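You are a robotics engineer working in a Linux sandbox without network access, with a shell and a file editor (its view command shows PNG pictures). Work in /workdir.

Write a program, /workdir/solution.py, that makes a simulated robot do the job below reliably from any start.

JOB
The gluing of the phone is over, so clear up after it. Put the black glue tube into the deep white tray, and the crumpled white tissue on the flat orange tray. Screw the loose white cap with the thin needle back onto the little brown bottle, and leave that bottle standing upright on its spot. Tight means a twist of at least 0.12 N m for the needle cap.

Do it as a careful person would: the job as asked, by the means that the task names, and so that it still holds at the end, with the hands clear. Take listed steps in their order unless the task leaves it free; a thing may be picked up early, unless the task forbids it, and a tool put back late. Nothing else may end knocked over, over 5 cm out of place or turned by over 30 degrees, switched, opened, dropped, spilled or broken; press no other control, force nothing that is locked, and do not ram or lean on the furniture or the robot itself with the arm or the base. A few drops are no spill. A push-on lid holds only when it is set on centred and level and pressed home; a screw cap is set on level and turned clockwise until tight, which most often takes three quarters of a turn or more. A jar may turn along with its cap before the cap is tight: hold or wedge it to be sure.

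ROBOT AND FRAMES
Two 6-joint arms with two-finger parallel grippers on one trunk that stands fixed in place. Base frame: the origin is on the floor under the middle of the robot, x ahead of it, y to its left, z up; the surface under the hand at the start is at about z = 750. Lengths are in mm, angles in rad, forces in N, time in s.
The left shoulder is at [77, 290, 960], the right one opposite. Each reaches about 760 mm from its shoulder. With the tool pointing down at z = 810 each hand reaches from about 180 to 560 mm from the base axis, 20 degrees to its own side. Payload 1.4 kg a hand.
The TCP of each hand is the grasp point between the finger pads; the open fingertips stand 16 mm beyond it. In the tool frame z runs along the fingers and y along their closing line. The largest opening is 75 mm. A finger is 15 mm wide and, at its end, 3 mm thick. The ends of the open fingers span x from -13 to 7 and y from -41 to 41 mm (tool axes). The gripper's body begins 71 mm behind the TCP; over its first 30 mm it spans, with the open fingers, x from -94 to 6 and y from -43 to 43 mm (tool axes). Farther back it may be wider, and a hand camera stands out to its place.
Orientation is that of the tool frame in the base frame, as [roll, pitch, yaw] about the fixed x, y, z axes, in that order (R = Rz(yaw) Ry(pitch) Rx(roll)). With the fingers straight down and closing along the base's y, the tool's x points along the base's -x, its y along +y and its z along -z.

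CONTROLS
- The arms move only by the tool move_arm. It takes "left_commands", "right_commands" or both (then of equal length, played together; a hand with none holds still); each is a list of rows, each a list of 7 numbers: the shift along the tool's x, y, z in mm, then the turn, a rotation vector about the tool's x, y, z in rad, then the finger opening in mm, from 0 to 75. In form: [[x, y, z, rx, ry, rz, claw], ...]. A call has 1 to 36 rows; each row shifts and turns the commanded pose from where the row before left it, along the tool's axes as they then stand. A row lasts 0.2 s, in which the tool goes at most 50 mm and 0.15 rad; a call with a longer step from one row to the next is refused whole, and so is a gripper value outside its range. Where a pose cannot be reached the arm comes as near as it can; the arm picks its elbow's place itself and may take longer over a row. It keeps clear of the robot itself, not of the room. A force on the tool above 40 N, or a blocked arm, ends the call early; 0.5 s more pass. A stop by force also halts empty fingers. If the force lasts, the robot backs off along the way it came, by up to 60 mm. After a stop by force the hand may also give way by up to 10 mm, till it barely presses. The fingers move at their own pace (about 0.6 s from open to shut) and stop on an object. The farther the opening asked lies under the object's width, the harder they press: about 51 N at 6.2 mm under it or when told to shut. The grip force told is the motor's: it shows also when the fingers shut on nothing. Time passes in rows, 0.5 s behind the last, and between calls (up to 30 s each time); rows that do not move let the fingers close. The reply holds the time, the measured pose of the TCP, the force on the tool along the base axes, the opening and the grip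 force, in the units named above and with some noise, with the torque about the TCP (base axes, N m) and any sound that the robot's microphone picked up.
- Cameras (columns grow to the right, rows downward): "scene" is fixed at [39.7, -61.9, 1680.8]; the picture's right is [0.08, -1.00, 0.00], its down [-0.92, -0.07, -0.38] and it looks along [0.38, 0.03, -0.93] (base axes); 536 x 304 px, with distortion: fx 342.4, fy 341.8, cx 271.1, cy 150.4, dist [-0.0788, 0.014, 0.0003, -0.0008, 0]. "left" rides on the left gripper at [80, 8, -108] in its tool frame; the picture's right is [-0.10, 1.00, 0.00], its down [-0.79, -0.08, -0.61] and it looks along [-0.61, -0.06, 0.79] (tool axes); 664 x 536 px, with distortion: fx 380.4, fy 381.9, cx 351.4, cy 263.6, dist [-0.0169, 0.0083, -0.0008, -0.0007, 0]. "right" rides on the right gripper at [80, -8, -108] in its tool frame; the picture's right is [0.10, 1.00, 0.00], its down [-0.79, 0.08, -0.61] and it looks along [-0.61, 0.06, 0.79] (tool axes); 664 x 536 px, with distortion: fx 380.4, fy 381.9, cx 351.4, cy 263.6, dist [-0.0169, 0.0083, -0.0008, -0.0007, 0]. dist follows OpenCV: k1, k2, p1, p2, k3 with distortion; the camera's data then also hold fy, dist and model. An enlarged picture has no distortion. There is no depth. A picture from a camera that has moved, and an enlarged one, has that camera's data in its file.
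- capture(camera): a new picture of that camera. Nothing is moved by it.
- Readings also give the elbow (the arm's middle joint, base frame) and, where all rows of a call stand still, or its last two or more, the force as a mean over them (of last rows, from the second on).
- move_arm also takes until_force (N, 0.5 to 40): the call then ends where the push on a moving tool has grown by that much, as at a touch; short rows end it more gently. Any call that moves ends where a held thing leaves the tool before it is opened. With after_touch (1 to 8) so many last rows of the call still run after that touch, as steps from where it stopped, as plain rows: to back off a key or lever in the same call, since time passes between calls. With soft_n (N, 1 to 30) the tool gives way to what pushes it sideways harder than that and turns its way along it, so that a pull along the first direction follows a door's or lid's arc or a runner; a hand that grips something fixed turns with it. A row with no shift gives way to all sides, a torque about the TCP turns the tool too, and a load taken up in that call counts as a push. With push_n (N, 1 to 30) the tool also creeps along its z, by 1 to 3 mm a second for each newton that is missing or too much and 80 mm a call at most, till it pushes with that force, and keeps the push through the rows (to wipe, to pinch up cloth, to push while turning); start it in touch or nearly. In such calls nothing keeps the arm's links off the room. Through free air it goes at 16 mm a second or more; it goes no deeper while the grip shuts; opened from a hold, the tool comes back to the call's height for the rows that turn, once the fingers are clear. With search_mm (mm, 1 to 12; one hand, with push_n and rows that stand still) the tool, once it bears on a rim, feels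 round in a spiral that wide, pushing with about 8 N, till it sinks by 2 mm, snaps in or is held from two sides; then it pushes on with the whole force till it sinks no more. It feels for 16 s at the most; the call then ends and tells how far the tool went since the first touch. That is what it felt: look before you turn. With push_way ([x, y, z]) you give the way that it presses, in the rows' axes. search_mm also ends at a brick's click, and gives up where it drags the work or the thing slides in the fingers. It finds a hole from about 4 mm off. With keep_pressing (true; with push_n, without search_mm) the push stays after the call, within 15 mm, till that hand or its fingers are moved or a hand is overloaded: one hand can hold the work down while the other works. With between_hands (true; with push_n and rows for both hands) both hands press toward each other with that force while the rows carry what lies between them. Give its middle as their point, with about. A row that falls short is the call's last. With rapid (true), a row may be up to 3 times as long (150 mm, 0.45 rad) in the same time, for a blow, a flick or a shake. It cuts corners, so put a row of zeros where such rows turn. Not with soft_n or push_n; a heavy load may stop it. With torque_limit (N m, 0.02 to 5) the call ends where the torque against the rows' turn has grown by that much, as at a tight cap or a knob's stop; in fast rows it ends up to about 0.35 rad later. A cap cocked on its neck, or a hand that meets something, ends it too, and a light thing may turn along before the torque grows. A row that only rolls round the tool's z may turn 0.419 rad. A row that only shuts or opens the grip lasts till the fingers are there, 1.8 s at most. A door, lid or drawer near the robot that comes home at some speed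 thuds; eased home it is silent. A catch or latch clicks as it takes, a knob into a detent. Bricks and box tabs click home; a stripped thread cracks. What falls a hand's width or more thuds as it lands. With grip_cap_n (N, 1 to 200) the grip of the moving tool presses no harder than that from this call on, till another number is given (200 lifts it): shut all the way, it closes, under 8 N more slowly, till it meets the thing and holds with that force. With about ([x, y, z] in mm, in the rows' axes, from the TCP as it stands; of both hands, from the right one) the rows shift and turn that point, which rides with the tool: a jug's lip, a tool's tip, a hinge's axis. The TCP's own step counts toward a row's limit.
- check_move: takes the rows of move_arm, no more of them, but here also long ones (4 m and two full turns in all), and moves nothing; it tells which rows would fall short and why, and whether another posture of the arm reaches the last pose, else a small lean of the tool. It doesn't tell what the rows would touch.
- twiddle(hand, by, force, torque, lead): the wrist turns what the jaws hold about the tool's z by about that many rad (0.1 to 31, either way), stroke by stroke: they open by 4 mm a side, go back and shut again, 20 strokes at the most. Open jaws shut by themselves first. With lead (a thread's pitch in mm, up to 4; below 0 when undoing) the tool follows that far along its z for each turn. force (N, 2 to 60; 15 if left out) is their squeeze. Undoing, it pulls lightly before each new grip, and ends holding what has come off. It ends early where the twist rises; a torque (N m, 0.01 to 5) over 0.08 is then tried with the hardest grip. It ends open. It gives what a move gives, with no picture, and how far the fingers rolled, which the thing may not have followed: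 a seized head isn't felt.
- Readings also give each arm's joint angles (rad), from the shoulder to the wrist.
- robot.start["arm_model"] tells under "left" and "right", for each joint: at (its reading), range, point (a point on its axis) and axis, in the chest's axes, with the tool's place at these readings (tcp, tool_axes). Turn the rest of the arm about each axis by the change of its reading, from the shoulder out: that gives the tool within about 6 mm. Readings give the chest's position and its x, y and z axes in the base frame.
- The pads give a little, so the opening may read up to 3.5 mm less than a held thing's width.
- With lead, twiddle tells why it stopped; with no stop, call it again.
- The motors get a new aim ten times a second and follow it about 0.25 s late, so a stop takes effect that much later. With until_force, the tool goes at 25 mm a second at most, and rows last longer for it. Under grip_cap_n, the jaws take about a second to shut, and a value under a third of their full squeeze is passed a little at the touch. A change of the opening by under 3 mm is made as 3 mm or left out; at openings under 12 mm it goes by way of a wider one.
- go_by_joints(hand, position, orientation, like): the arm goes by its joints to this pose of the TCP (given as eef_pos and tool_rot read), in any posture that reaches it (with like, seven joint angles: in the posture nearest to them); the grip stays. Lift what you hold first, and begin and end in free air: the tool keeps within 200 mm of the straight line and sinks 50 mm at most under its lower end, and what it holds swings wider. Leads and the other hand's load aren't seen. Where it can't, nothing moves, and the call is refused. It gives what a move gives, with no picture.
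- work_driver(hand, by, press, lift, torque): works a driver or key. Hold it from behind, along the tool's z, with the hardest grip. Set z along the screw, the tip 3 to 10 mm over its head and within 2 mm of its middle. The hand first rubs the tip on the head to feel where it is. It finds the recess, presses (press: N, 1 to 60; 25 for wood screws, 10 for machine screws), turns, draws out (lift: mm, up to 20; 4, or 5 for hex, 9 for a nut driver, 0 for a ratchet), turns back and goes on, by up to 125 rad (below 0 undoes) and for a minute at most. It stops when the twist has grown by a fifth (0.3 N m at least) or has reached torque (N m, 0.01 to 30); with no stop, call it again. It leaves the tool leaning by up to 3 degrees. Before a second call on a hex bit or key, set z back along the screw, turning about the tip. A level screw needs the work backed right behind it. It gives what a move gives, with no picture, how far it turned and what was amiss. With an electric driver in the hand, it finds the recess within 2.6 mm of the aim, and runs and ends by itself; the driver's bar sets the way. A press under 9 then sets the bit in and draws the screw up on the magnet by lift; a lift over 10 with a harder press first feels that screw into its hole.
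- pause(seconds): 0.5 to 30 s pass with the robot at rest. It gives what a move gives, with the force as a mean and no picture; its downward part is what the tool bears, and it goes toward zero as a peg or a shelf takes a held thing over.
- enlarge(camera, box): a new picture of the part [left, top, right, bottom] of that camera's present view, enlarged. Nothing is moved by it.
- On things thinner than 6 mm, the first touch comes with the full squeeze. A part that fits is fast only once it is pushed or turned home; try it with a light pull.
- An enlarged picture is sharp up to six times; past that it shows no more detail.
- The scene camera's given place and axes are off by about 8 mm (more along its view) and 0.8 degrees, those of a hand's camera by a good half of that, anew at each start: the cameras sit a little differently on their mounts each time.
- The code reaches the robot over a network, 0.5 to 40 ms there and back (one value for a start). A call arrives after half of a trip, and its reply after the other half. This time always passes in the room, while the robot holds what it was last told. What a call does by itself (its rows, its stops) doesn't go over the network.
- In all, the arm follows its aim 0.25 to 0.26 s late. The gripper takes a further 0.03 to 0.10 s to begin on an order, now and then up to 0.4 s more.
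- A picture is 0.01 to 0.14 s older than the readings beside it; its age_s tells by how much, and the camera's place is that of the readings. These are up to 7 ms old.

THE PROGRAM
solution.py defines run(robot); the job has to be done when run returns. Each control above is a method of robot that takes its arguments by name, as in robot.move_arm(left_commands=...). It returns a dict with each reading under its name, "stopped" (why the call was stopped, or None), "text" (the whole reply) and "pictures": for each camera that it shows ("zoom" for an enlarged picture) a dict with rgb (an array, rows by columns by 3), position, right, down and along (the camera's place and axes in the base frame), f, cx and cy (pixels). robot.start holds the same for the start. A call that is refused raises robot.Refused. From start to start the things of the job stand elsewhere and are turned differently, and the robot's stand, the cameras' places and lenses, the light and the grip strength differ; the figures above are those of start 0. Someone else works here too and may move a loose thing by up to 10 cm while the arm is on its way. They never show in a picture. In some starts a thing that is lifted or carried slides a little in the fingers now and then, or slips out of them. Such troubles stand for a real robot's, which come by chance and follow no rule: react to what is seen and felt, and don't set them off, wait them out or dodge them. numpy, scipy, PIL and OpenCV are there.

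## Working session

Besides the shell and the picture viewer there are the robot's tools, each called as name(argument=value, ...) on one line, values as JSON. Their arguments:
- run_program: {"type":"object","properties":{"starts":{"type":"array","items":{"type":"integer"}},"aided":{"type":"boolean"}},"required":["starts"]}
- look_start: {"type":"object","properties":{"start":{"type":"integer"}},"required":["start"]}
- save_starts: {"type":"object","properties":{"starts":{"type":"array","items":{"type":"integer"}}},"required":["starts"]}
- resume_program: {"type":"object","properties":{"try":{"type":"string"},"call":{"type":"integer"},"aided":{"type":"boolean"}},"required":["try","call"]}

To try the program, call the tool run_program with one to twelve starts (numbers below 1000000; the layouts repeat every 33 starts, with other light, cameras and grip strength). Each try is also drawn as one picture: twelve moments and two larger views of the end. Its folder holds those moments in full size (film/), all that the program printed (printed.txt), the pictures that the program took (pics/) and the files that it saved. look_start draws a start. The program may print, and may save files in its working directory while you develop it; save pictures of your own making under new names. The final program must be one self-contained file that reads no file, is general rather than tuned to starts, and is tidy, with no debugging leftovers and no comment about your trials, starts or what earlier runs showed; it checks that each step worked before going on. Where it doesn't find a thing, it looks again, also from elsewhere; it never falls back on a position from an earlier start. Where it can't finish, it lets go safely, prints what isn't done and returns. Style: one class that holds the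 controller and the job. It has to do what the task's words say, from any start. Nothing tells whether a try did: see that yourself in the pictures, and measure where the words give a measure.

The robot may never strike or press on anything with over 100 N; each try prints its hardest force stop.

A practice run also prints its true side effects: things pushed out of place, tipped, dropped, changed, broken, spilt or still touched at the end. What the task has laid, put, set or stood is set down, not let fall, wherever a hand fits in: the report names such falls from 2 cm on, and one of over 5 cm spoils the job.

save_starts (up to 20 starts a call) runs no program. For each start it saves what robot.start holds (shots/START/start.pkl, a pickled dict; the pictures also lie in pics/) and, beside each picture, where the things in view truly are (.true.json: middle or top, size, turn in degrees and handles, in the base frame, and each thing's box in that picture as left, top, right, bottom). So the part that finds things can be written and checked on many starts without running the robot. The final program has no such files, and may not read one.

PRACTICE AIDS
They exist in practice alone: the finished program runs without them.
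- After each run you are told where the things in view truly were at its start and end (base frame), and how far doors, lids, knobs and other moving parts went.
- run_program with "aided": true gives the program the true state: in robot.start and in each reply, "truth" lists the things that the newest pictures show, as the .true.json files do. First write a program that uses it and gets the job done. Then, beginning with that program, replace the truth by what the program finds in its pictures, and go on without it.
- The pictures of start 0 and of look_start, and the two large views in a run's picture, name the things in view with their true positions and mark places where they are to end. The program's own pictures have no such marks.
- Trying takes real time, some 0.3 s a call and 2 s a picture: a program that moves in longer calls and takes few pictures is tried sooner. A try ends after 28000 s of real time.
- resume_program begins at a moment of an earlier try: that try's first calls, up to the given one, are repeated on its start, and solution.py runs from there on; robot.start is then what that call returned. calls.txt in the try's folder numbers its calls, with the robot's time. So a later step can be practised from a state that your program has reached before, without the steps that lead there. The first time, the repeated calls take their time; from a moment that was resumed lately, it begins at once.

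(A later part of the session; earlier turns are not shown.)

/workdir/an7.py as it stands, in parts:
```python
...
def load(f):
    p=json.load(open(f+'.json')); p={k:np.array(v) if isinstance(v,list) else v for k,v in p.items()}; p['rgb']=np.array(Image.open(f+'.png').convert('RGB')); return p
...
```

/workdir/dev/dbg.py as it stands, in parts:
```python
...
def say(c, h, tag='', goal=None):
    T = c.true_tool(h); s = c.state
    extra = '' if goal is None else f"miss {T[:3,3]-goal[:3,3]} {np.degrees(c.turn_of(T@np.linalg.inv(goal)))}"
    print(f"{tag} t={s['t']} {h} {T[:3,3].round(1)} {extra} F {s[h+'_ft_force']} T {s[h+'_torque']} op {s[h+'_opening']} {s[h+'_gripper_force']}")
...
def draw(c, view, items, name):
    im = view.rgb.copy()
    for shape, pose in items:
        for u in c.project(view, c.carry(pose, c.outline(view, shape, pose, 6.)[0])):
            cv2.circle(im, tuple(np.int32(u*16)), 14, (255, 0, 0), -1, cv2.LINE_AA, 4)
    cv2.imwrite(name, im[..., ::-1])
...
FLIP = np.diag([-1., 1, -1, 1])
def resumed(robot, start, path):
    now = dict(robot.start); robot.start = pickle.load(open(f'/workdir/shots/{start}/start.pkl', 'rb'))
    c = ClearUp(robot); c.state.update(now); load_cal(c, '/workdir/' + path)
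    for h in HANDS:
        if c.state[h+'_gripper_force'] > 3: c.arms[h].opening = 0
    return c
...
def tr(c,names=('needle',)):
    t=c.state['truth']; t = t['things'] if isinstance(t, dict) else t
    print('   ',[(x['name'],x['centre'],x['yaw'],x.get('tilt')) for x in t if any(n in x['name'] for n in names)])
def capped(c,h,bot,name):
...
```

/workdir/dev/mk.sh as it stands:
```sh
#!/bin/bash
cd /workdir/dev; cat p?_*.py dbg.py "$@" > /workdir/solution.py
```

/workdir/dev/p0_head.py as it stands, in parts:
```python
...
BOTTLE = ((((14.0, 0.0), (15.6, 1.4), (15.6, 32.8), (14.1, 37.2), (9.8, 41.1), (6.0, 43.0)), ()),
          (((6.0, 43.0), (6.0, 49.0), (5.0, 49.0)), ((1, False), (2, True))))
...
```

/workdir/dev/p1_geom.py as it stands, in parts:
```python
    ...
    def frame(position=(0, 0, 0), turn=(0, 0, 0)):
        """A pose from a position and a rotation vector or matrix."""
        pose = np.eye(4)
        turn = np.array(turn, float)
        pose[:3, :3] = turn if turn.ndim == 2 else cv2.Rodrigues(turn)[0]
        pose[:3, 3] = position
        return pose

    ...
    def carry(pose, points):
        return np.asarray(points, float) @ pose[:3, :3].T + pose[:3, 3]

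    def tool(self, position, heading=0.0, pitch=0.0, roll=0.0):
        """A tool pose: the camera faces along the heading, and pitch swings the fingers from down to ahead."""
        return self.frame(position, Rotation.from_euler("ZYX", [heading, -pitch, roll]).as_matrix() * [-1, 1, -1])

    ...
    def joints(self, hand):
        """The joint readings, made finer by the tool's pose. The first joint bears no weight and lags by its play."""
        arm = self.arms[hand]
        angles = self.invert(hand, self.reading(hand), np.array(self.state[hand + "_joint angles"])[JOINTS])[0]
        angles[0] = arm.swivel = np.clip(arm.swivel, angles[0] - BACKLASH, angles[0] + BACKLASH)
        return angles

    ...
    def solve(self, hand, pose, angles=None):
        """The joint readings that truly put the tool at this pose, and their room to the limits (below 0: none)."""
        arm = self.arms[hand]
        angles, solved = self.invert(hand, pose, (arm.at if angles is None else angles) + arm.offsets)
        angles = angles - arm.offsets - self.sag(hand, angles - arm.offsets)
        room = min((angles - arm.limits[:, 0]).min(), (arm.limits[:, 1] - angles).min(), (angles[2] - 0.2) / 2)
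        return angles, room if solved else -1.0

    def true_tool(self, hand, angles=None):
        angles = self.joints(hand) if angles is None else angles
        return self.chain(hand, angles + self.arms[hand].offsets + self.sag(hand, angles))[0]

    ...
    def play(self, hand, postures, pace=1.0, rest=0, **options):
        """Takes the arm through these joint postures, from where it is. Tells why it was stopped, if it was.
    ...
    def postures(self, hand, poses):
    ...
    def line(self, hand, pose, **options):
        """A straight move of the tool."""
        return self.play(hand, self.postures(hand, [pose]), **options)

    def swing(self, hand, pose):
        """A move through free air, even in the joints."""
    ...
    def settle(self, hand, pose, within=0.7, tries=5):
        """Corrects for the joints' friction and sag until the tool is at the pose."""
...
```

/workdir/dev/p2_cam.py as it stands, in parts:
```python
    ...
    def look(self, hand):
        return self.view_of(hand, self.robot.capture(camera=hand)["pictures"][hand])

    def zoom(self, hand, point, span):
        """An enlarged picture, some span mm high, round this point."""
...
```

```bash
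cd /workdir; cat dev/p4_find.py dev/dbg.py dev/off.py dev/sheet.py dev/e14.py
```

```text
    # ---------------------------------------------------------------- finding things from above

    def top_view(self, views, height, middle=(460, 0), half=(350, 480), step=2.0):
        """The pictures laid onto a level this high above the bench, as tones against the bench's own."""
        corner = np.array(middle[:2], float) - half
        xs, ys = (np.arange(0, 2 * half[k], step) + corner[k] for k in (0, 1))
        grid = np.stack([*np.meshgrid(xs, ys), np.full((len(ys), len(xs)), self.bench + height)], -1)
        layers = []
        for view in views:
            pixels = self.project(view, grid).astype(np.float32)
            free = self.arms[view.hand].free & ~self.covered(view)
            seen = cv2.remap(free.astype(np.uint8), pixels, None, cv2.INTER_NEAREST) > 0
            seen &= np.linalg.norm(grid - view.pose[:3, 3], axis=2) < 620
            if seen.sum() > 200:
                layers.append(np.ma.array(self.sample(self.tones(view, 0.6), pixels), mask=np.dstack([~seen] * 3)))
        if not layers:
            raise Setback("the place is in no picture")
        layers = np.ma.array(layers)
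        for _ in range(3):
            few = layers[:, ::4, ::4]
            layers -= np.ma.median((few - np.ma.median(few, 0)).reshape(len(few), -1, 3), 1).filled(0)[:, None, None]
        tones = np.ma.median(layers, 0)
        seen, grey = ~np.ma.getmaskarray(tones)[..., 0], tones.filled(0).mean(2)
        counts, levels = np.histogram(grey[seen], np.arange(4.0, 5.8, 0.02))
        usual = levels[ndimage.gaussian_filter1d(counts * 1.0, 4).argmax()]
        tones = (tones - np.ma.median(tones[seen & (np.abs(grey - usual) < 0.1)], 0)).filled(0).astype(np.float32)
        return Bag(tones=tones, grey=tones.mean(2), seen=seen, corner=corner, step=step)


import pickle, time
np.set_printoptions(precision=2, suppress=True, linewidth=160)
def say(c, h, tag='', goal=None):
    T = c.true_tool(h); s = c.state
    extra = '' if goal is None else f"miss {T[:3,3]-goal[:3,3]} {np.degrees(c.turn_of(T@np.linalg.inv(goal)))}"
    print(f"{tag} t={s['t']} {h} {T[:3,3].round(1)} {extra} F {s[h+'_ft_force']} T {s[h+'_torque']} op {s[h+'_opening']} {s[h+'_gripper_force']}")
def truth(c, name):
    t = c.state['truth']; t = t['things'] if isinstance(t, dict) else t
    t = [x for x in t if x['name'] == name]
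    return t[0] if t else None
def draw(c, view, items, name):
    im = view.rgb.copy()
    for shape, pose in items:
        for u in c.project(view, c.carry(pose, c.outline(view, shape, pose, 6.)[0])):
            cv2.circle(im, tuple(np.int32(u*16)), 14, (255, 0, 0), -1, cv2.LINE_AA, 4)
    cv2.imwrite(name, im[..., ::-1])
def save_views(c, views, name):
    out = []
    for v in views:
        d = dict(vars(v)); d['rgb'] = cv2.imencode('.png', v.rgb)[1]; out.append(d)
    pickle.dump((out, {h: dict(vars(a)) for h, a in c.arms.items()}), open(name, 'wb'))
def cal(c, name):
    views = c.survey(); c.calibrate(views); save_views(c, views, name)
    for h in HANDS: print(np.degrees(c.arms[h].offsets), c.arms[h].mount[:3,3])
    return views
def load_cal(c, path):
    for h, a in pickle.load(open(path, 'rb'))[1].items():
        for k in ('offsets', 'mount', 'free', 'given_mount'): setattr(c.arms[h], k, a[k])
        c.arms[h].opening = c.state[h+'_opening']
def lean(T):
    return 'lean %.1f toward %.0f' % (np.degrees(np.arccos(abs(T[2,2]))), np.degrees(np.arctan2(T[1,2], T[0,2])))
FLIP = np.diag([-1., 1, -1, 1])
def resumed(robot, start, path):
    now = dict(robot.start); robot.start = pickle.load(open(f'/workdir/shots/{start}/start.pkl', 'rb'))
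    c = ClearUp(robot); c.state.update(now); load_cal(c, '/workdir/' + path)
    for h in HANDS:
        if c.state[h+'_gripper_force'] > 3: c.arms[h].opening = 0
    return c
def both(c,h,held,bot,name,span=80):
    T=c.true_tool(h); mid=(c.carry(T@held,[0,0,20])+c.carry(bot,[0,0,20]))/2
    v=c.zoom(h,mid,span)
    gs=[v.tool@held@c.frame(turn=[0,a,0]) for a in np.radians(np.arange(-8,9,4))]
    p,share,score=c.find_cap(v,gs,10,[4,2,6,.03,.1]); q=np.linalg.inv(v.tool)@p
    b,bs,bsc=c.find_bottle(v,bot[:3,3],8,c.covered(v,p))
    r=np.linalg.inv(b)@p
    print(name,'held',q[:3,3],q[:3,2],round(share,2),'bottle',b[:3,3],lean(b),round(bs,2),'rel',r[:3,3],lean(r))
    draw(c,v,[(CAP,p),(BOTTLE,b)],name+'.png')
    return q,b
def tr(c,names=('needle',)):
    t=c.state['truth']; t = t['things'] if isinstance(t, dict) else t
    print('   ',[(x['name'],x['centre'],x['yaw'],x.get('tilt')) for x in t if any(n in x['name'] for n in names)])
def capped(c,h,bot,name):
    v=c.zoom(h,c.carry(bot,[0,0,40]),80)
    cap=bot@c.frame([0,0,44])
    b,bs,bsc=c.find_bottle(v,bot[:3,3],8,c.covered(v,cap))
    p,share,score=c.find_cap(v,[b@c.frame([0,0,44],[0,0,a]) for a in np.arange(24)*np.pi/12],3,[2,2,3,.03,.03])
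    r=np.linalg.inv(b)@p; q=np.linalg.inv(v.tool)@p
    print(name,'cap in tool',q[:3,3],q[:3,2],round(share,2),'bottle',b[:3,3],lean(b),round(bs,2),'rel',r[:3,3],lean(r),'strap',np.degrees(np.arctan2(-p[1,0],-p[0,0])).round())
    draw(c,v,[(CAP,p),(BOTTLE,b)],name+'.png')
    return p,b
def unload(c,h):
    r=c.call('go_by_joints',hand=h,position=c.state[h+'_eef_pos'],orientation=c.state[h+'_tool_rot'],like=c.state[h+'_joint angles']); c.arms[h].lead=np.zeros(6); return r
import glob, json, os, sys
src=''.join(open(f).read() for f in sorted(glob.glob('/workdir/dev/p?_*.py')))+open('/workdir/dev/dbg.py').read()
exec(compile(src,'main','exec'))
def offline(start, path=None):
    if not os.path.exists(f'/workdir/shots/{start}/start.pkl'): st=pickle.load(open(os.path.dirname(path)+'/start.pkl','rb'))
    else: st=pickle.load(open(f'/workdir/shots/{start}/start.pkl','rb'))
    c=ClearUp(Bag(start=st))
    if path: load_cal(c,path)
    return c
def load_views(path):
    vs=[Bag(**d) for d in pickle.load(open(path,'rb'))[0]]
    for v in vs: v.rgb=cv2.imdecode(v.rgb,1)
    return vs
def load_pic(c,h,f):
    p=json.load(open(f[:-4]+'.json')); p['rgb']=cv2.imread(f)[...,::-1]
    T=c.camera_reading(p)@np.linalg.inv(c.arms[h].given_mount)
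    c.state[h+'_eef_pos']=T[:3,3]; c.state[h+'_tool_rot']=Rotation.from_matrix(T[:3,:3]).as_euler('xyz')
    return c.view_of(h,p)
import sys,glob
from PIL import Image
# sheet.py out cols scale files...
out,cols,sc=sys.argv[1],int(sys.argv[2]),float(sys.argv[3]); fs=sys.argv[4:]
w,h=int(664*sc),int(536*sc)
W=Image.new('RGB',(w*cols,h*((len(fs)+cols-1)//cols)))
for i,f in enumerate(fs):
    im=Image.open(f); k=min(w/im.width,h/im.height); W.paste(im.resize((int(im.width*k),int(im.height*k)),Image.LANCZOS),((i%cols)*w,(i//cols)*h))
W.save(out)
def run(robot):
    c=resumed(robot,0,'cal/0.pkl'); c.bench=743; h='left'; out=[]
    for name,pos,hd in (('tissue',[252,240],0),('tube',[316,108],-64)):
        for k,(dh,p,up,back) in enumerate(((0,0,110,-20),(70,35,70,25),(-50,45,70,25))):
            a=np.radians(hd+dh)
            try: c.swing(h,c.tool([pos[0]-back*np.cos(a),pos[1]-back*np.sin(a),743+up],a,np.radians(p))); c.play(h,[],rest=1)
            except Setback as e: print(e); continue
            v=c.look(h); out.append(v); z=c.zoom(h,np.array([*pos,753]),130); cv2.imwrite(f'{name}{k}.png',z.rgb[...,::-1]); tr(c,('tissue','tube'))
    for pos,hd,p in (([490,33,743+130],0,10),([510,33,743+100],-90,0),([511,20,743+100],-70,20)):
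        try: c.swing(h,c.tool(pos,np.radians(hd),np.radians(p))); c.play(h,[],rest=1); out.append(c.look(h))
        except Setback as e: print(e)
    save_views(c,out,'near.pkl')
```

```bash
cd /workdir; sed -i "s/x\['yaw'\]/x.get('yaw')/" dev/dbg.py; for f in e6 e7 e9 e10 e12; do echo "## $f"; cat dev/$f.py; done; ls runs; tail -20 runs/017*/printed.txt; tail -8 runs/017*/calls.txt
```

```text
## e6
def run(robot):
    h='right'
    c=resumed(robot,0,'runs/009_start0/survey.pkl')
    cap=c.resting_cap([354,-43],np.radians(50))
    held=c.frame([0,0,14])@c.frame([0,0,0],[0,np.radians(5),0])@c.frame([0,0,5])@FLIP; held[0,3]+=.5
    c.arms[h].opening=45
    c.swing(h,c.tool([330,-70,880],np.radians(50),0))
    for back in (50,28,10):
        goal=c.shifted(cap@np.linalg.inv(held),[0,0,back]); print(c.solve(h,goal))
        c.line(h,goal,pace=.5,rest=1); say(c,h,'pre',goal); c.settle(h,goal); say(c,h,'pre',goal)
        v=c.zoom(h,cap[:3,3]+[-5,-5,8],75); head=np.arctan2(cap[1,2],cap[0,2])
        p,share,score=c.find_cap(v,cap[:3,3],15,head+np.radians([-10,0,10])); print('cap',p[:3,3],lean(p),share,score); draw(c,v,[(CAP,p)],f'cap{back}.png')
        cap=c.resting_cap(p[:3,3],np.arctan2(p[1,2],p[0,2])); cap[2,3]=p[2,3]
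    goal=cap@np.linalg.inv(held); c.line(h,goal,pace=.2,rest=1); say(c,h,'at',goal); c.settle(h,goal); say(c,h,'at',goal)
    v=c.zoom(h,cap[:3,3]+[0,0,8],55); p,share=c.fit(v,CAP,cap,[3,3,3,.05,.05]); draw(c,v,[(CAP,p)],'cap0.png'); q=np.linalg.inv(v.tool)@p; print(q[:3,3],q[:3,2],share)
    c.grip(h,24); c.grip(h,0,grip_cap_n=20); say(c,h,'shut',goal)
    c.line(h,c.shifted(goal,[0,0,40]),pace=.3); c.swing(h,c.tool([345,-100,850],np.radians(50),0)); say(c,h,'up')
    T=c.true_tool(h); v=c.zoom(h,c.carry(T,[0,0,8]),55); p,share=c.fit(v,CAP,T@held,[3,1,3,.03,.1]); draw(c,v,[(CAP,p)],'held.png'); q=np.linalg.inv(v.tool)@p; print(q[:3,3],q[:3,2],share)
    c.state.update(robot.capture(camera='scene')); b=np.array(truth(c,'needle bottle')['centre'])*[1,1,0]+[0,0,750]
    for z in (90,60,45):
        c.swing(h,c.tool(b+[0,0,49+19+z-30],np.radians(60),0)); c.state.update(robot.capture(camera='right')); b=np.array(truth(c,'needle bottle')['centre'])*[1,1,0]+[0,0,750]
        v=c.zoom(h,b+[0,0,35],90); p,share,score=c.find_bottle(v,b,15); print('bottle',b,p[:3,3],lean(p),share,score); draw(c,v,[(BOTTLE,p)],f'bot{z}.png')
## e7
def both(c,h,held,bot,name,span=80):
    T=c.true_tool(h); mid=(c.carry(T@held,[0,0,20])+c.carry(bot,[0,0,20]))/2
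    v=c.zoom(h,mid,span)
    gs=[v.tool@held@c.frame(turn=[0,a,0]) for a in np.radians(np.arange(-8,9,4))]
    p,share,score=c.find_cap(v,gs,10,[4,2,6,.03,.1]); q=np.linalg.inv(v.tool)@p
    b,bs,bsc=c.find_bottle(v,bot[:3,3],8,c.covered(v,p))
    r=np.linalg.inv(b)@p
    print(name,'held',q[:3,3],q[:3,2],round(share,2),'bottle',b[:3,3],lean(b),round(bs,2),'rel',r[:3,3],lean(r))
    draw(c,v,[(CAP,p),(BOTTLE,b)],name+'.png')
    return q,b
def run(robot):
    h='right'
    c=resumed(robot,0,'runs/009_start0/survey.pkl')
    held=c.frame([0.8,0.4,24.6],[0,np.radians(7),0])@FLIP
    bot=c.frame([336,-253,739])
    yaw=np.radians(100)
    for gap in (25,25,10,3,3):
        held,bot=both(c,h,held,bot,f'g{gap}')
        goal=c.frame(bot[:3,3]+[0,0,49+gap],[0,0,yaw])@np.linalg.inv(held)
        c.line(h,goal,pace=.4,rest=1); c.settle(h,goal); say(c,h,'gap',goal)
    held,bot=both(c,h,held,bot,f'g3b')
    for gap in (0,-2,-4,-6):
        goal=c.frame(bot[:3,3]+[0,0,49+gap],[0,0,yaw])@np.linalg.inv(held)
        print(c.line(h,goal,pace=.05,rest=3)); say(c,h,'gap',goal)
        both(c,h,held,bot,f'd{-gap}')
    r=c.call('move_arm',right_commands=[[0,0,0,0,0,0,0]]*8,push_n=6); print(r['text']); say(c,h,'push')
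    both(c,h,held,bot,'pushed')
## e9
def run(robot):
    h='right'
    c=resumed(robot,0,'runs/009_start0/survey.pkl')
    bot=c.frame([337.5,-251.5,737.6])
    c.call('pause',seconds=1); say(c,h,'pause')
    c.grip(h,32); say(c,h,'open')
    c.line(h,c.shifted(c.true_tool(h),[0,0,12]),pace=.3); say(c,h,'up')
    heads=np.radians(np.arange(-80,116,10))
    c.play(h,c.postures(h,[c.tool(bot[:3,3]+[0,0,44+19.5+10],a) for a in heads]),rest=1); say(c,h,'back')
    for gap in (8,0):
        p,bot=capped(c,h,bot,f'r{gap}')
        goal=c.tool(p[:3,3]+[0,0,19.5+gap],heads[-1])@c.frame([-1,0,0])
        c.line(h,goal,pace=.3,rest=1); c.settle(h,goal); say(c,h,'gap',goal)
    p,bot=capped(c,h,bot,f'r0b'); tr(c)
    c.grip(h,0,grip_cap_n=200); say(c,h,'shut')
    p,bot=capped(c,h,bot,f'r0c'); tr(c)
    a=heads[-1]; mid=p[:3,3]+[0,0,19.5]
    for k in range(8):
        T=c.true_tool(h); mid=c.carry(T,[1,0,0])*[0,0,1]+mid*[1,1,0]
        poses=[c.tool(mid,a-d)@c.frame([-1,0,0]) for d in np.arange(1,5)*.1]; a-=.4
        print(c.play(h,c.postures(h,poses),rest=1,push_n=20,torque_limit=.3)); say(c,h,'turn',poses[-1])
        p,bot=capped(c,h,bot,f't{k}'); tr(c)
## e10
def run(robot):
    h='right'
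    c=resumed(robot,0,'runs/009_start0/survey.pkl')
    bot=c.frame([331.8,-253.5,737])
    say(c,h,'start')
    r=unload(c,h); print(r['text'][:200]); say(c,h,'unload')
    c.grip(h,32); say(c,h,'open')
    c.line(h,c.shifted(c.true_tool(h),[0,0,10]),pace=.3); say(c,h,'up')
    heads=np.radians(np.arange(-60,116,10))
    c.play(h,c.postures(h,[c.tool(bot[:3,3]+[0,0,44+19.5+10],a) for a in heads]),rest=1); say(c,h,'back')
    for gap in (8,0):
        p,bot=capped(c,h,bot,f'r{gap}')
        goal=c.tool(p[:3,3]+[0,0,19.5+gap],heads[-1])@c.frame([-1,0,0])
        c.line(h,goal,pace=.3,rest=1); c.settle(h,goal); say(c,h,'gap',goal)
    c.grip(h,0,grip_cap_n=200); say(c,h,'shut')
    p,bot=capped(c,h,bot,f'r0c'); tr(c)
    a=heads[-1]; mid=p[:3,3]+[0,0,19.5]
    print(c.play(h,[],rest=10,push_n=30)); say(c,h,'push')
    for k,lim in enumerate((.08,.1,.12,.15,.18,.22)):
        T=c.true_tool(h); mid=c.carry(T,[1,0,0]); a=np.arctan2(-T[1,0],-T[0,0])
        poses=[c.tool(mid,a-d)@c.frame([-1,0,0]) for d in np.arange(1,9)*.05]
        print(lim,c.play(h,c.postures(h,poses),push_n=30,torque_limit=lim)); say(c,h,'turn',poses[-1])
        p,bot=capped(c,h,bot,f't{k}'); tr(c)
        c.call('pause',seconds=3); say(c,h,'pause')
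## e12
def run(robot):
    h='right'; g='left'
    c=resumed(robot,0,'runs/009_start0/survey.pkl')
    bot=c.frame([358,-260,735])
    unload(c,h); c.grip(h,32)
    c.line(h,c.shifted(c.true_tool(h),[0,0,10]),pace=.3)
    heads=np.radians(np.arange(-15,116,10))
    c.play(h,c.postures(h,[c.tool(bot[:3,3]+[0,0,44+19.5+10],a) for a in heads]),rest=1); say(c,h,'back')
    for gap in (8,0):
        p,bot=capped(c,h,bot,f'r{gap}')
        goal=c.tool(p[:3,3]+[0,0,16+gap],heads[-1])@c.frame([-1,0,0])
        c.line(h,goal,pace=.3,rest=1); c.settle(h,goal); say(c,h,'gap',goal)
    c.grip(h,0,grip_cap_n=200); say(c,h,'shut')
    p,bot=capped(c,h,bot,f'r0c'); tr(c)
    inh=np.linalg.inv(c.true_tool(h))@bot
    c.line(h,c.shifted(c.true_tool(h),[0,0,60]),pace=.3)
    c.swing(h,c.tool([340,-190,875+59],np.radians(30)))
    bot=c.true_tool(h)@inh; p,bot=capped(c,h,bot,f'air'); tr(c)
    hd=np.radians(-62)
    grip=c.tool(c.carry(bot,[0,0,15]),hd,np.pi/2)@c.frame([0,0,-4])
    c.arms[g].opening=60
    c.swing(g,c.tool([270,60,950],np.radians(-55),np.radians(45)))
    c.swing(g,grip@c.frame([0,0,-70])@c.frame([0,0,0],[0,0.2,0])); say(c,g,'pre')
    for back in (50,20):
        goal=grip@c.frame([0,0,-back]); print(c.solve(g,goal,c.joints(g)))
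        print(c.line(g,goal,pace=.5,rest=1)); c.settle(g,goal,1.5); say(c,g,'pre',goal)
        v=c.zoom(g,c.carry(bot,[0,0,30]),110); cv2.imwrite(f'l{back}.png',v.rgb[...,::-1])
        b,share=c.fit(v,BOTTLE,bot,[4,4,4,.03,.03],c.covered(v),reaches=(25,20,15,10,8,6,4,3)); print(b[:3,3],bot[:3,3],lean(b),share); draw(c,v,[(BOTTLE,b)],f'lf{back}.png')
    print(c.line(g,grip,pace=.3,rest=1)); c.settle(g,grip,1); say(c,g,'at',grip)
    v=c.look(g); cv2.imwrite(f'l0.png',v.rgb[...,::-1])
    v=c.look(h); cv2.imwrite(f'r0.png',v.rgb[...,::-1])
003_start0
004_start0
005_start0
006_start0
007_start0
008_start1
008_start2
009_start0
010_start0
011_start0
012_start0
013_start0
014_start0
015_start0
016_start0
017_start0
018_start0
018_start1
018_start14
018_start2
018_start22
018_start3
019_start0
r8 cap in tool [ 2.3  -6.53 23.27] [ 0.01 -0.01 -1.  ] 0.82 bottle [ 361.3  -259.25  738.44] lean 1.2 toward -11 0.89 rel [ 0.04 -0.12 43.48] lean 0.5 toward 127 strap 135.0
gap t=273.8 right [ 361.8 -258.7  805.8] miss [-0.01 -0.1  -0.06] [-0.16  0.2   0.04] F [4.4, 0.6, -0.8] T [0.02, -0.02, -0.01] op 32.3 0.0
r0 cap in tool [-0.14 -0.1  23.95] [ 0.01 -0.01 -1.  ] 0.81 bottle [ 360.74 -258.46  738.53] lean 1.2 toward -1 1.0 rel [ 0.09 -0.17 43.37] lean 0.3 toward 132 strap 135.0
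gap t=278.8 right [ 361.7 -257.8  797.9] miss [ 0.36 -0.1   0.  ] [ 0.18 -0.02  0.03] F [3.7, 1.3, -0.9] T [-0.02, -0.02, -0.01] op 32.3 0.1
shut t=279.9 right [ 361.4 -257.6  797.7]  F [1.8, 0.4, -0.1] T [-0.01, -0.04, -0.01] op 17.2 50.8
r0c cap in tool [ 1.64  0.45 16.08] [ 0.   -0.02 -1.  ] 0.83 bottle [ 360.81 -259.21  738.68] lean 1.1 toward -0 1.0 rel [-0.01 -0.07 42.95] lean 0.3 toward 135 strap 0.0
    [('needle bottle', [373.0, -257.0, 775.0], -106.0, 0), ('needle cap', [357.0, -244.0, 798.0], -6.0, 0)]
air cap in tool [ 1.55  0.44 16.15] [ 0.01 -0.02 -1.  ] 0.87 bottle [ 337.78 -187.96  872.8 ] lean 1.1 toward -84 1.0 rel [ 0.05  0.04 42.94] lean 0.2 toward 42 strap 0.0
    [('needle bottle', [344.0, -188.0, 910.0], 169.0, 1), ('needle cap', [355.0, -171.0, 934.0], -91.0, 1)]
pre t=291.5 left [ 300.9 -122.1  886.1]  F [0.5, 0.6, 2.8] T [0.09, 0.01, -0.04] op 60.1 0.0
(array([ 1.04,  0.64,  2.35, -1.46,  1.53, -0.01]), np.float64(0.07904562677820048))
None
pre t=293.9 left [ 312.3 -141.4  887.8] miss [-0.15 -0.82 -0.02] [-0.19 -0.17  0.06] F [0.3, -1.5, -1.2] T [0.04, -0.02, 0.03] op 60.1 0.1
[ 337.93 -182.56  876.55] [ 337.78 -187.96  872.8 ] lean 1.0 toward -131 0.4308300395256917
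(array([ 1.05,  0.69,  2.21, -1.37,  1.54, -0.01]), np.float64(0.1643135203598085))
None
pre t=297.9 left [ 327.1 -168.1  887.5] miss [ 0.53 -1.09 -0.32] [0.01 0.04 0.07] F [-0.3, 1.1, -2.3] T [-0.02, -0.02, -0.02] op 60.1 0.1
[ 338.34 -183.1   872.52] [ 337.78 -187.96  872.8 ] lean 1.3 toward -106 0.3464566929133858
None
at t=303.7 left [ 337.  -183.8  886.8] miss [ 1.04  0.92 -1.02] [0.3  0.14 0.12] F [-2.9, 3.1, -3.5] T [-0.2, -0.04, 0.12] op 60.1 0.2
261 299.1 s move_arm
262 300.0 s move_arm
263 300.9 s move_arm
264 301.9 s move_arm
265 302.8 s move_arm
266 303.7 s move_arm
267 303.7 s capture
268 303.8 s capture
```

```bash
cd /workdir; sed -n 245,252p runs/017*/calls.txt; cat > dev/e15.py <<'EOF'
def run(robot):
    h='right'; g='left'
    c=resumed(robot,0,'cal/0.pkl'); c.bench=743
    say(c,h,'start'); say(c,g,'start')
    inh=c.frame([1.5,0.4,16.1])@FLIP@c.frame([0,0,-43])
    c.swing(h,c.tool([340,-190,875+59],np.radians(-10))); c.play(h,[],rest=1)
    bot=c.true_tool(h)@inh; p,bot=capped(c,h,bot,f'air'); tr(c)
    hd=np.radians(-62)
    grip=c.tool(c.carry(bot,[0,0,15]),hd,np.pi/2)@c.frame([0,0,-4])
    c.arms[g].opening=55
    c.swing(g,c.tool([270,60,950],np.radians(-55),np.radians(45)))
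    c.swing(g,grip@c.frame([0,0,-70])@c.frame([0,0,0],[0,0.2,0])); say(c,g,'pre')
    for back in (50,20):
        goal=grip@c.frame([0,0,-back]); print(c.solve(g,goal,c.joints(g)))
        print(c.line(g,goal,pace=.5,rest=1)); c.settle(g,goal,1.5); say(c,g,'pre',goal)
        v=c.zoom(g,c.carry(bot,[0,0,30]),110); cv2.imwrite(f'l{back}.png',v.rgb[...,::-1]); draw(c,v,[(BOTTLE,bot)],f'lf{back}.png')
    print(c.line(g,grip,pace=.3,rest=1)); c.settle(g,grip,1); say(c,g,'at',grip)
    v=c.look(g); cv2.imwrite(f'l0.png',v.rgb[...,::-1])
    v=c.look(h); cv2.imwrite(f'r0.png',v.rgb[...,::-1])
    c.grip(g,36); c.grip(g,0,grip_cap_n=30); say(c,g,'shut'); say(c,h,'shut')
    p,bot=capped(c,h,bot,f'held'); tr(c)
    for k,lim in enumerate((.1,.15,.2,.25,.3)):
        T=c.true_tool(h); mid=c.carry(T,[1,0,0]); a=np.arctan2(-T[1,0],-T[0,0])
        poses=[c.tool(mid,a-d)@c.frame([-1,0,0]) for d in np.arange(1,7)*.04]
        print(lim,c.play(h,c.postures(h,poses),torque_limit=lim)); say(c,h,'turn',poses[-1]); say(c,g,'   '); print(c.state['text'][-250:])
        p,bot=capped(c,h,bot,f't{k}'); tr(c)
EOF
dev/mk.sh e15.py
```

```text
245 278.8 s move_arm
246 279.9 s move_arm
247 280.0 s enlarge
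248 281.8 s move_arm
249 285.3 s move_arm
250 285.3 s enlarge
251 288.4 s move_arm
252 291.5 s move_arm
```

resume_program(try="017_start0", call=250, aided=true)

```text
start 0: the program ran to its end; ended at 317 s after 30 calls; force stops 0; side effects: needle bottle was pushed out of place; needle bottle is still touched; needle bottle/cap is still touched; picture: runs/020_start0/film.png
truly, at the start (base frame, mm): black glue tube middle [321.0, 116.0, 760.0], turned -154.0 degrees; white tray top [521.0, 33.0, 753.0], turned 90.0 degrees; crumpled tissue middle [262.0, 240.0, 758.0]; silicone parts tray middle [238.0, -104.0, 755.0], turned 30.0 degrees; needle bottle middle [347.0, -251.0, 774.0], turned 59.0 degrees; cap of the black glue tube middle [270.0, 146.0, 766.0], turned -154.0 degrees; lid middle [538.0, -173.0, 860.0], turned -90.0 degrees; power supply plug middle [455.0, 225.0, 783.0], turned 90.0 degrees; alcohol pad tin middle [455.0, -255.0, 757.0], turned 90.0 degrees; needle cap middle [345.0, -63.0, 763.0], turned 93.0 degrees; lid middle [340.0, 320.0, 782.0], turned 90.0 degrees; alcohol bottle middle [538.0, -173.0, 806.0], turned -90.0 degrees; lid middle [552.0, -114.0, 831.0], turned -90.0 degrees; cleaning sponge middle [450.0, -350.0, 761.0]; solder paste jar middle [340.0, 320.0, 767.0], turned 90.0 degrees; big plastic cup middle [550.0, -239.0, 785.0], turned 90.0 degrees
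truly, at the end (base frame, mm): black glue tube middle [321.0, 116.0, 760.0], turned -154.0 degrees; white tray top [521.0, 33.0, 753.0], turned 90.0 degrees; crumpled tissue middle [262.0, 240.0, 758.0]; silicone parts tray middle [238.0, -50.0, 755.0], turned 29.0 degrees; needle bottle middle [332.0, -193.0, 903.0], turned 111.0 degrees; needle cap middle [352.0, -197.0, 927.0], turned -159.0 degrees; alcohol pad tin middle [455.0, -255.0, 757.0], turned 90.0 degrees; lid middle [538.0, -173.0, 860.0], turned -90.0 degrees; alcohol bottle middle [538.0, -173.0, 806.0], turned -90.0 degrees; cleaning sponge middle [450.0, -350.0, 761.0]; lid middle [552.0, -114.0, 831.0], turned -90.0 degrees; big plastic cup middle [550.0, -239.0, 785.0], turned 90.0 degrees; flux bottle middle [552.0, -114.0, 791.0], turned -90.0 degrees; small plastic cup middle [548.0, -300.0, 770.0], turned 90.0 degrees; desolder wick reel middle [608.0, -200.0, 766.0], turned 100.0 degrees; spare battery middle [535.0, -370.0, 752.0], turned 94.0 degrees
w by the amount asked; the commanded pose is now the measured one
turn t=309.7 right [ 334.9 -191.7  933.7] miss [-2.16 -0.7  -0.18] [-0.13  0.32  8.77] F [-0.8, -1.1, -0.3] T [-0.01, 0.13, -0.02] op 17.2 50.8
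    t=309.7 left [ 333.1 -187.2  889.2]  F [0.7, 0.2, 0.4] T [-0.04, -0.09, 0.08] op 30.0 27.2
rn about the tool's z of: [1.396, -2.793]
chest position: [0.2, 0.1, 959.9]
chest axes: [[1.0, 0.0, 0.0], [0.0, 1.0, 0.0], [0.0, 0.0, 1.0]]
stopped in row 4 (right hand): the torque grew by the amount asked; the commanded pose is now the measured one
t2 cap in tool [ 1.55  0.42 16.1 ] [ 0.01 -0.01 -1.  ] 0.85 bottle [ 331.87 -186.43  882.69] lean 0.5 toward -134 0.38 rel [ 1.82 -4.21 34.91] lean 0.1 toward 167 strap -45.0
    [('needle bottle', [339.0, -191.0, 904.0], 126.0, 1), ('needle cap', [359.0, -188.0, 928.0], -140.0, 1)]
0.25 None
turn t=313.4 right [ 333.5 -192.9  933.7] miss [-1.24 -0.93 -0.03] [0.09 0.42 0.97] F [4.0, 1.7, 2.0] T [-0.05, 0.04, 0.26] op 17.2 51.6
    t=313.4 left [ 331.8 -187.7  888.7]  F [0.8, 0.3, -0.8] T [-0.03, -0.07, -0.21] op 29.0 29.1
s: [0.257, 0.202, 0.0, 1.768, 1.152, 1.564, 0.853]
right_elbow: [129.9, -281.9, 1218.8]
right joints allow a turn about the tool's z of: [1.047, -3.142]
chest position: [0.2, 0.1, 959.9]
chest axes: [[1.0, 0.0, 0.0], [0.0, 1.0, 0.0], [0.0, 0.0, 1.0]]
t3 cap in tool [ 4.24 -0.01 10.68] [ 0.06 -0.01 -1.  ] 0.7 bottle [ 326.79 -190.29  886.15] lean 2.4 toward 165 0.52 rel [ 4.58 -0.74 36.7 ] lean 0.6 toward 140 strap 0.0
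    [('needle bottle', [337.0, -191.0, 904.0], 118.0, 1), ('needle cap', [357.0, -193.0, 928.0], -153.0, 1)]
0.3 stopped in row 6 (right hand): the torque grew by the amount asked; the commanded pose is now the measured one
turn t=316.9 right [ 328.2 -194.1  932.7] miss [-5.16 -1.05 -0.93] [-0.15  0.46  5.5 ] F [-1.1, 0.3, -0.7] T [0.08, 0.02, 0.1] op 17.2 50.6
    t=316.9 left [ 327.  -189.9  888.1]  F [-0.7, 0.3, 0.2] T [-0.08, -0.04, -0.07] op 29.0 28.4
rn about the tool's z of: [1.047, -3.316]
chest position: [0.2, 0.1, 959.9]
chest axes: [[1.0, 0.0, 0.0], [0.0, 1.0, 0.0], [0.0, 0.0, 1.0]]
stopped in row 6 (right hand): the torque grew by the amount asked; the commanded pose is now the measured one
t4 cap in tool [ 3.28 -0.01 12.28] [ 0.05 -0.   -1.  ] 0.7 bottle [ 323.67 -191.74  884.32] lean 0.8 toward 149 0.62 rel [ 2.39 -0.57 36.12] lean 2.0 toward 131 strap -60.0
    [('needle bottle', [332.0, -193.0, 903.0], 111.0, 2), ('needle cap', [352.0, -197.0, 927.0], -159.0, 2)]
```

```bash
cd /workdir; grep -v "^chest\|^right_elbow\|^rn about\|^s: \|allow a turn" runs/020_start0/printed.txt | head -60; cd runs/020_start0; python ../../dev/sheet.py /workdir/s.png 3 0.75 lf50.png lf20.png l0.png r0.png held.png t3.png
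```

```text
start t=285.3 right [ 340.3 -188.8  938.9]  F [-4.1, -2.8, -1.6] T [0.07, -0.03, 0.07] op 17.2 50.9
start t=285.3 left [246.7 328.8 968.8]  F [0.7, -0.2, -0.5] T [0.0, -0.04, 0.02] op 74.9 0.1
air cap in tool [ 1.31  0.48 16.43] [ 0.01 -0.02 -1.  ] 0.79 bottle [ 339.29 -187.68  874.94] lean 0.6 toward -137 1.0 rel [ 0.14  0.01 42.94] lean 0.1 toward -162 strap 30.0
    [('needle bottle', [344.0, -187.0, 905.0], 129.0, 1), ('needle cap', [363.0, -182.0, 929.0], -131.0, 1)]
pre t=294.2 left [ 304.2 -123.6  892.1]  F [1.9, -0.1, 4.1] T [0.12, 0.05, -0.1] op 55.1 0.0
(array([ 1.04,  0.64,  2.37, -1.48,  1.53, -0.01]), np.float64(0.05400806190649954))
None
pre t=297.6 left [ 313.8 -139.6  889.5] miss [-0.02  0.53 -0.4 ] [-0.07 -0.04 -0.07] F [1.1, -0.6, -2.2] T [-0.05, -0.04, -0.02] op 55.1 0.2
(array([ 1.04,  0.69,  2.23, -1.4 ,  1.53, -0.01]), np.float64(0.13839795646849606))
None
pre t=300.6 left [ 328.  -166.6  889.9] miss [ 0.11 -0.02 -0.03] [0.11 0.1  0.03] F [0.5, -1.9, -4.1] T [-0.08, -0.03, 0.08] op 55.1 0.1
None
at t=302.7 left [ 337.6 -184.8  889.6] miss [ 0.31 -0.55 -0.37] [ 0.16  0.19 -0.01] F [0.7, 2.0, 2.2] T [-0.03, -0.04, -0.05] op 55.1 0.1
shut t=305.0 left [ 337.2 -184.9  889.4]  F [0.3, 0.3, 2.6] T [0.07, 0.05, -0.05] op 30.0 27.4
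shut t=305.0 right [ 339.9 -189.5  934.3]  F [2.2, 1.4, 1.0] T [-0.04, 0.04, 0.07] op 17.2 51.3
held cap in tool [ 1.37  0.45 16.33] [ 0.01 -0.01 -1.  ] 0.84 bottle [ 343.54 -188.09  873.64] lean 0.5 toward -94 0.54 rel [-5.02 -0.5  44.37] lean 0.3 toward 141 strap 30.0
    [('needle bottle', [344.0, -189.0, 905.0], 129.0, 1), ('needle cap', [363.0, -183.0, 929.0], -131.0, 1)]
0.1 stopped in row 3 (right hand): the torque grew by the amount asked; the commanded pose is now the measured one
turn t=306.3 right [ 338.5 -190.1  934.1] miss [-1.31 -0.35 -0.19] [-0.36  0.43 11.46] F [-1.0, -0.4, -0.2] T [-0.06, 0.08, -0.07] op 17.2 51.3
    t=306.3 left [ 336.5 -185.6  889.9]  F [0.7, 0.3, -0.9] T [-0.03, -0.01, 0.08] op 30.0 27.5
stopped in row 3 (right hand): the torque grew by the amount asked; the commanded pose is now the measured one
t0 cap in tool [ 1.43  0.44 16.27] [ 0.01 -0.01 -1.  ] 0.83 bottle [ 340.91 -189.    875.85] lean 0.5 toward -42 0.51 rel [-4.09 -0.24 42.  ] lean 0.7 toward 165 strap 30.0
    [('needle bottle', [342.0, -189.0, 905.0], 128.0, 1), ('needle cap', [362.0, -184.0, 929.0], -134.0, 1)]
0.15 stopped in row 3 (right hand): the torque grew by the amount asked; the commanded pose is now the measured one
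turn t=307.6 right [ 337.1 -190.8  933.9] miss [-1.29 -0.46 -0.3 ] [-0.11  0.32 12.15] F [-0.1, 1.0, 0.3] T [-0.02, 0.11, -0.07] op 17.2 51.0
    t=307.6 left [ 334.8 -186.5  889.4]  F [0.7, 0.4, 0.4] T [-0.07, -0.1, 0.1] op 30.0 27.1
stopped in row 3 (right hand): the torque grew by the amount asked; the commanded pose is now the measured one
t1 cap in tool [ 1.54  0.4  16.06] [ 0.01 -0.01 -1.  ] 0.84 bottle [ 337.03 -189.7   881.58] lean 2.2 toward -155 0.62 rel [-0.14  0.2  36.24] lean 1.5 toward 22 strap 30.0
    [('needle bottle', [341.0, -190.0, 905.0], 127.0, 1), ('needle cap', [360.0, -186.0, 928.0], -135.0, 1)]
0.2 stopped in row 4 (right hand): the torque grew by the amount asked; the commanded pose is now the measured one
turn t=309.7 right [ 334.9 -191.7  933.7] miss [-2.16 -0.7  -0.18] [-0.13  0.32  8.77] F [-0.8, -1.1, -0.3] T [-0.01, 0.13, -0.02] op 17.2 50.8
    t=309.7 left [ 333.1 -187.2  889.2]  F [0.7, 0.2, 0.4] T [-0.04, -0.09, 0.08] op 30.0 27.2
stopped in row 4 (right hand): the torque grew by the amount asked; the commanded pose is now the measured one
t2 cap in tool [ 1.55  0.42 16.1 ] [ 0.01 -0.01 -1.  ] 0.85 bottle [ 331.87 -186.43  882.69] lean 0.5 toward -134 0.38 rel [ 1.82 -4.21 34.91] lean 0.1 toward 167 strap -45.0
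    [('needle bottle', [339.0, -191.0, 904.0], 126.0, 1), ('needle cap', [359.0, -188.0, 928.0], -140.0, 1)]
0.25 None
turn t=313.4 right [ 333.5 -192.9  933.7] miss [-1.24 -0.93 -0.03] [0.09 0.42 0.97] F [4.0, 1.7, 2.0] T [-0.05, 0.04, 0.26] op 17.2 51.6
    t=313.4 left [ 331.8 -187.7  888.7]  F [0.8, 0.3, -0.8] T [-0.03, -0.07, -0.21] op 29.0 29.1
t3 cap in tool [ 4.24 -0.01 10.68] [ 0.06 -0.01 -1.  ] 0.7 bottle [ 326.79 -190.29  886.15] lean 2.4 toward 165 0.52 rel [ 4.58 -0.74 36.7 ] lean 0.6 toward 140 strap 0.0
    [('needle bottle', [337.0, -191.0, 904.0], 118.0, 1), ('needle cap', [357.0, -193.0, 928.0], -153.0, 1)]
0.3 stopped in row 6 (right hand): the torque grew by the amount asked; the commanded pose is now the measured one
turn t=316.9 right [ 328.2 -194.1  932.7] miss [-5.16 -1.05 -0.93] [-0.15  0.46  5.5 ] F [-1.1, 0.3, -0.7] T [0.08, 0.02, 0.1] op 17.2 50.6
    t=316.9 left [ 327.  -189.9  888.1]  F [-0.7, 0.3, 0.2] T [-0.08, -0.04, -0.07] op 29.0 28.4
stopped in row 6 (right hand): the torque grew by the amount asked; the commanded pose is now the measured one
t4 cap in tool [ 3.28 -0.01 12.28] [ 0.05 -0.   -1.  ] 0.7 bottle [ 323.67 -191.74  884.32] lean 0.8 toward 149 0.62 rel [ 2.39 -0.57 36.12] lean 2.0 toward 131 strap -60.0
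    [('needle bottle', [332.0, -193.0, 903.0], 111.0, 2), ('needle cap', [352.0, -197.0, 927.0], -159.0, 2)]
```

View /workdir/s.png

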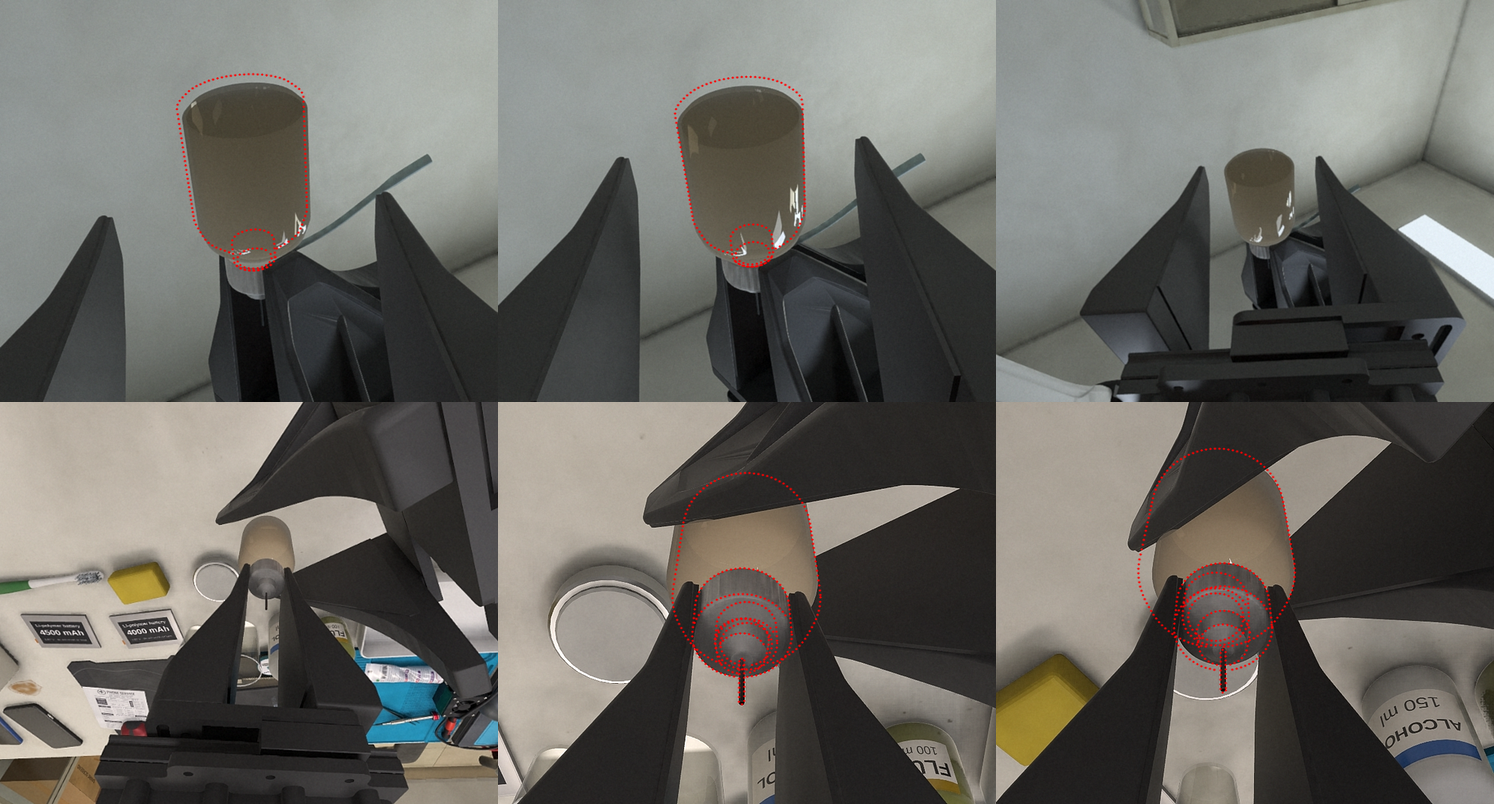

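```bash
cd /workdir; cat >> dev/e14.py <<'EOF'

    t=c.state['truth']; t = t['things'] if isinstance(t, dict) else t
    for x in t:
        if any(n in x['name'] for n in ('tissue','tube','white tray')): print(x)
EOF
dev/mk.sh e14.py; python - <<'EOF'
import json
for f in ('left','scene'):
    t=json.load(open(f'/workdir/shots/0/pics/000_{f}.true.json')); t=t['things'] if isinstance(t,dict) else t
    for x in t:
        if any(n in x['name'] for n in ('tissue','tube','tray','needle')): print(f,x)
EOF
```

```text
left {'name': 'black glue tube', 'centre': [321.0, 116.0, 760.0], 'size': [26.0, 39.0, 139.0], 'yaw': -154.0, 'tilt': 84, 'foot_top_z': [737.0, 783.0], 'box': [281, 46, 371, 184]}
left {'name': 'white tray', 'top': [521.0, 33.0, 753.0], 'size': [200.0, 112.0], 'yaw': 90.0}
left {'name': 'crumpled tissue', 'centre': [262.0, 240.0, 758.0], 'corners': [[229.0, 237.0, 758.0], [243.0, 208.0, 758.0], [302.0, 246.0, 758.0], [270.0, 279.0, 756.0]], 'top_z': 770.0, 'box': [442, -24, 553, 70]}
left {'name': 'silicone parts tray', 'centre': [238.0, -104.0, 755.0], 'size': [118.0, 76.0, 11.0], 'yaw': 30.0, 'tilt': 0, 'foot_top_z': [750.0, 761.0], 'box': [-4, -25, 116, 113]}
left {'name': 'needle bottle', 'centre': [347.0, -251.0, 774.0], 'size': [31.0, 31.0, 49.0], 'yaw': 59.0, 'tilt': 0, 'foot_top_z': [750.0, 799.0]}
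left {'name': 'cap of the black glue tube', 'centre': [270.0, 146.0, 766.0], 'size': [14.0, 12.0, 27.0], 'yaw': -154.0, 'tilt': 84, 'foot_top_z': [757.0, 775.0], 'box': [350, 10, 379, 56]}
left {'name': 'needle cap', 'centre': [345.0, -63.0, 763.0], 'size': [53.0, 40.0, 49.0], 'yaw': 93.0, 'tilt': 18, 'foot_top_z': [730.0, 797.0], 'box': [90, 130, 167, 180]}
scene {'name': 'black glue tube', 'centre': [321.0, 116.0, 760.0], 'size': [26.0, 39.0, 139.0], 'yaw': -154.0, 'tilt': 84, 'foot_top_z': [737.0, 783.0], 'box': [200, 156, 234, 193]}
scene {'name': 'white tray', 'top': [521.0, 33.0, 753.0], 'size': [200.0, 112.0], 'yaw': 90.0}
scene {'name': 'crumpled tissue', 'centre': [262.0, 240.0, 758.0], 'corners': [[229.0, 237.0, 758.0], [243.0, 208.0, 758.0], [302.0, 246.0, 758.0], [270.0, 279.0, 756.0]], 'top_z': 770.0, 'box': [153, 180, 181, 209]}
scene {'name': 'silicone parts tray', 'centre': [238.0, -104.0, 755.0], 'size': [118.0, 76.0, 11.0], 'yaw': 30.0, 'tilt': 0, 'foot_top_z': [750.0, 761.0], 'box': [269, 190, 313, 237]}
scene {'name': 'needle bottle', 'centre': [347.0, -251.0, 774.0], 'size': [31.0, 31.0, 49.0], 'yaw': 59.0, 'tilt': 0, 'foot_top_z': [750.0, 799.0], 'box': [339, 172, 353, 185]}
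scene {'name': 'cap of the black glue tube', 'centre': [270.0, 146.0, 766.0], 'size': [14.0, 12.0, 27.0], 'yaw': -154.0, 'tilt': 84, 'foot_top_z': [757.0, 775.0], 'box': [196, 190, 205, 199]}
scene {'name': 'needle cap', 'centre': [345.0, -63.0, 763.0], 'size': [53.0, 40.0, 49.0], 'yaw': 93.0, 'tilt': 18, 'foot_top_z': [730.0, 797.0], 'box': [269, 167, 289, 184]}
```

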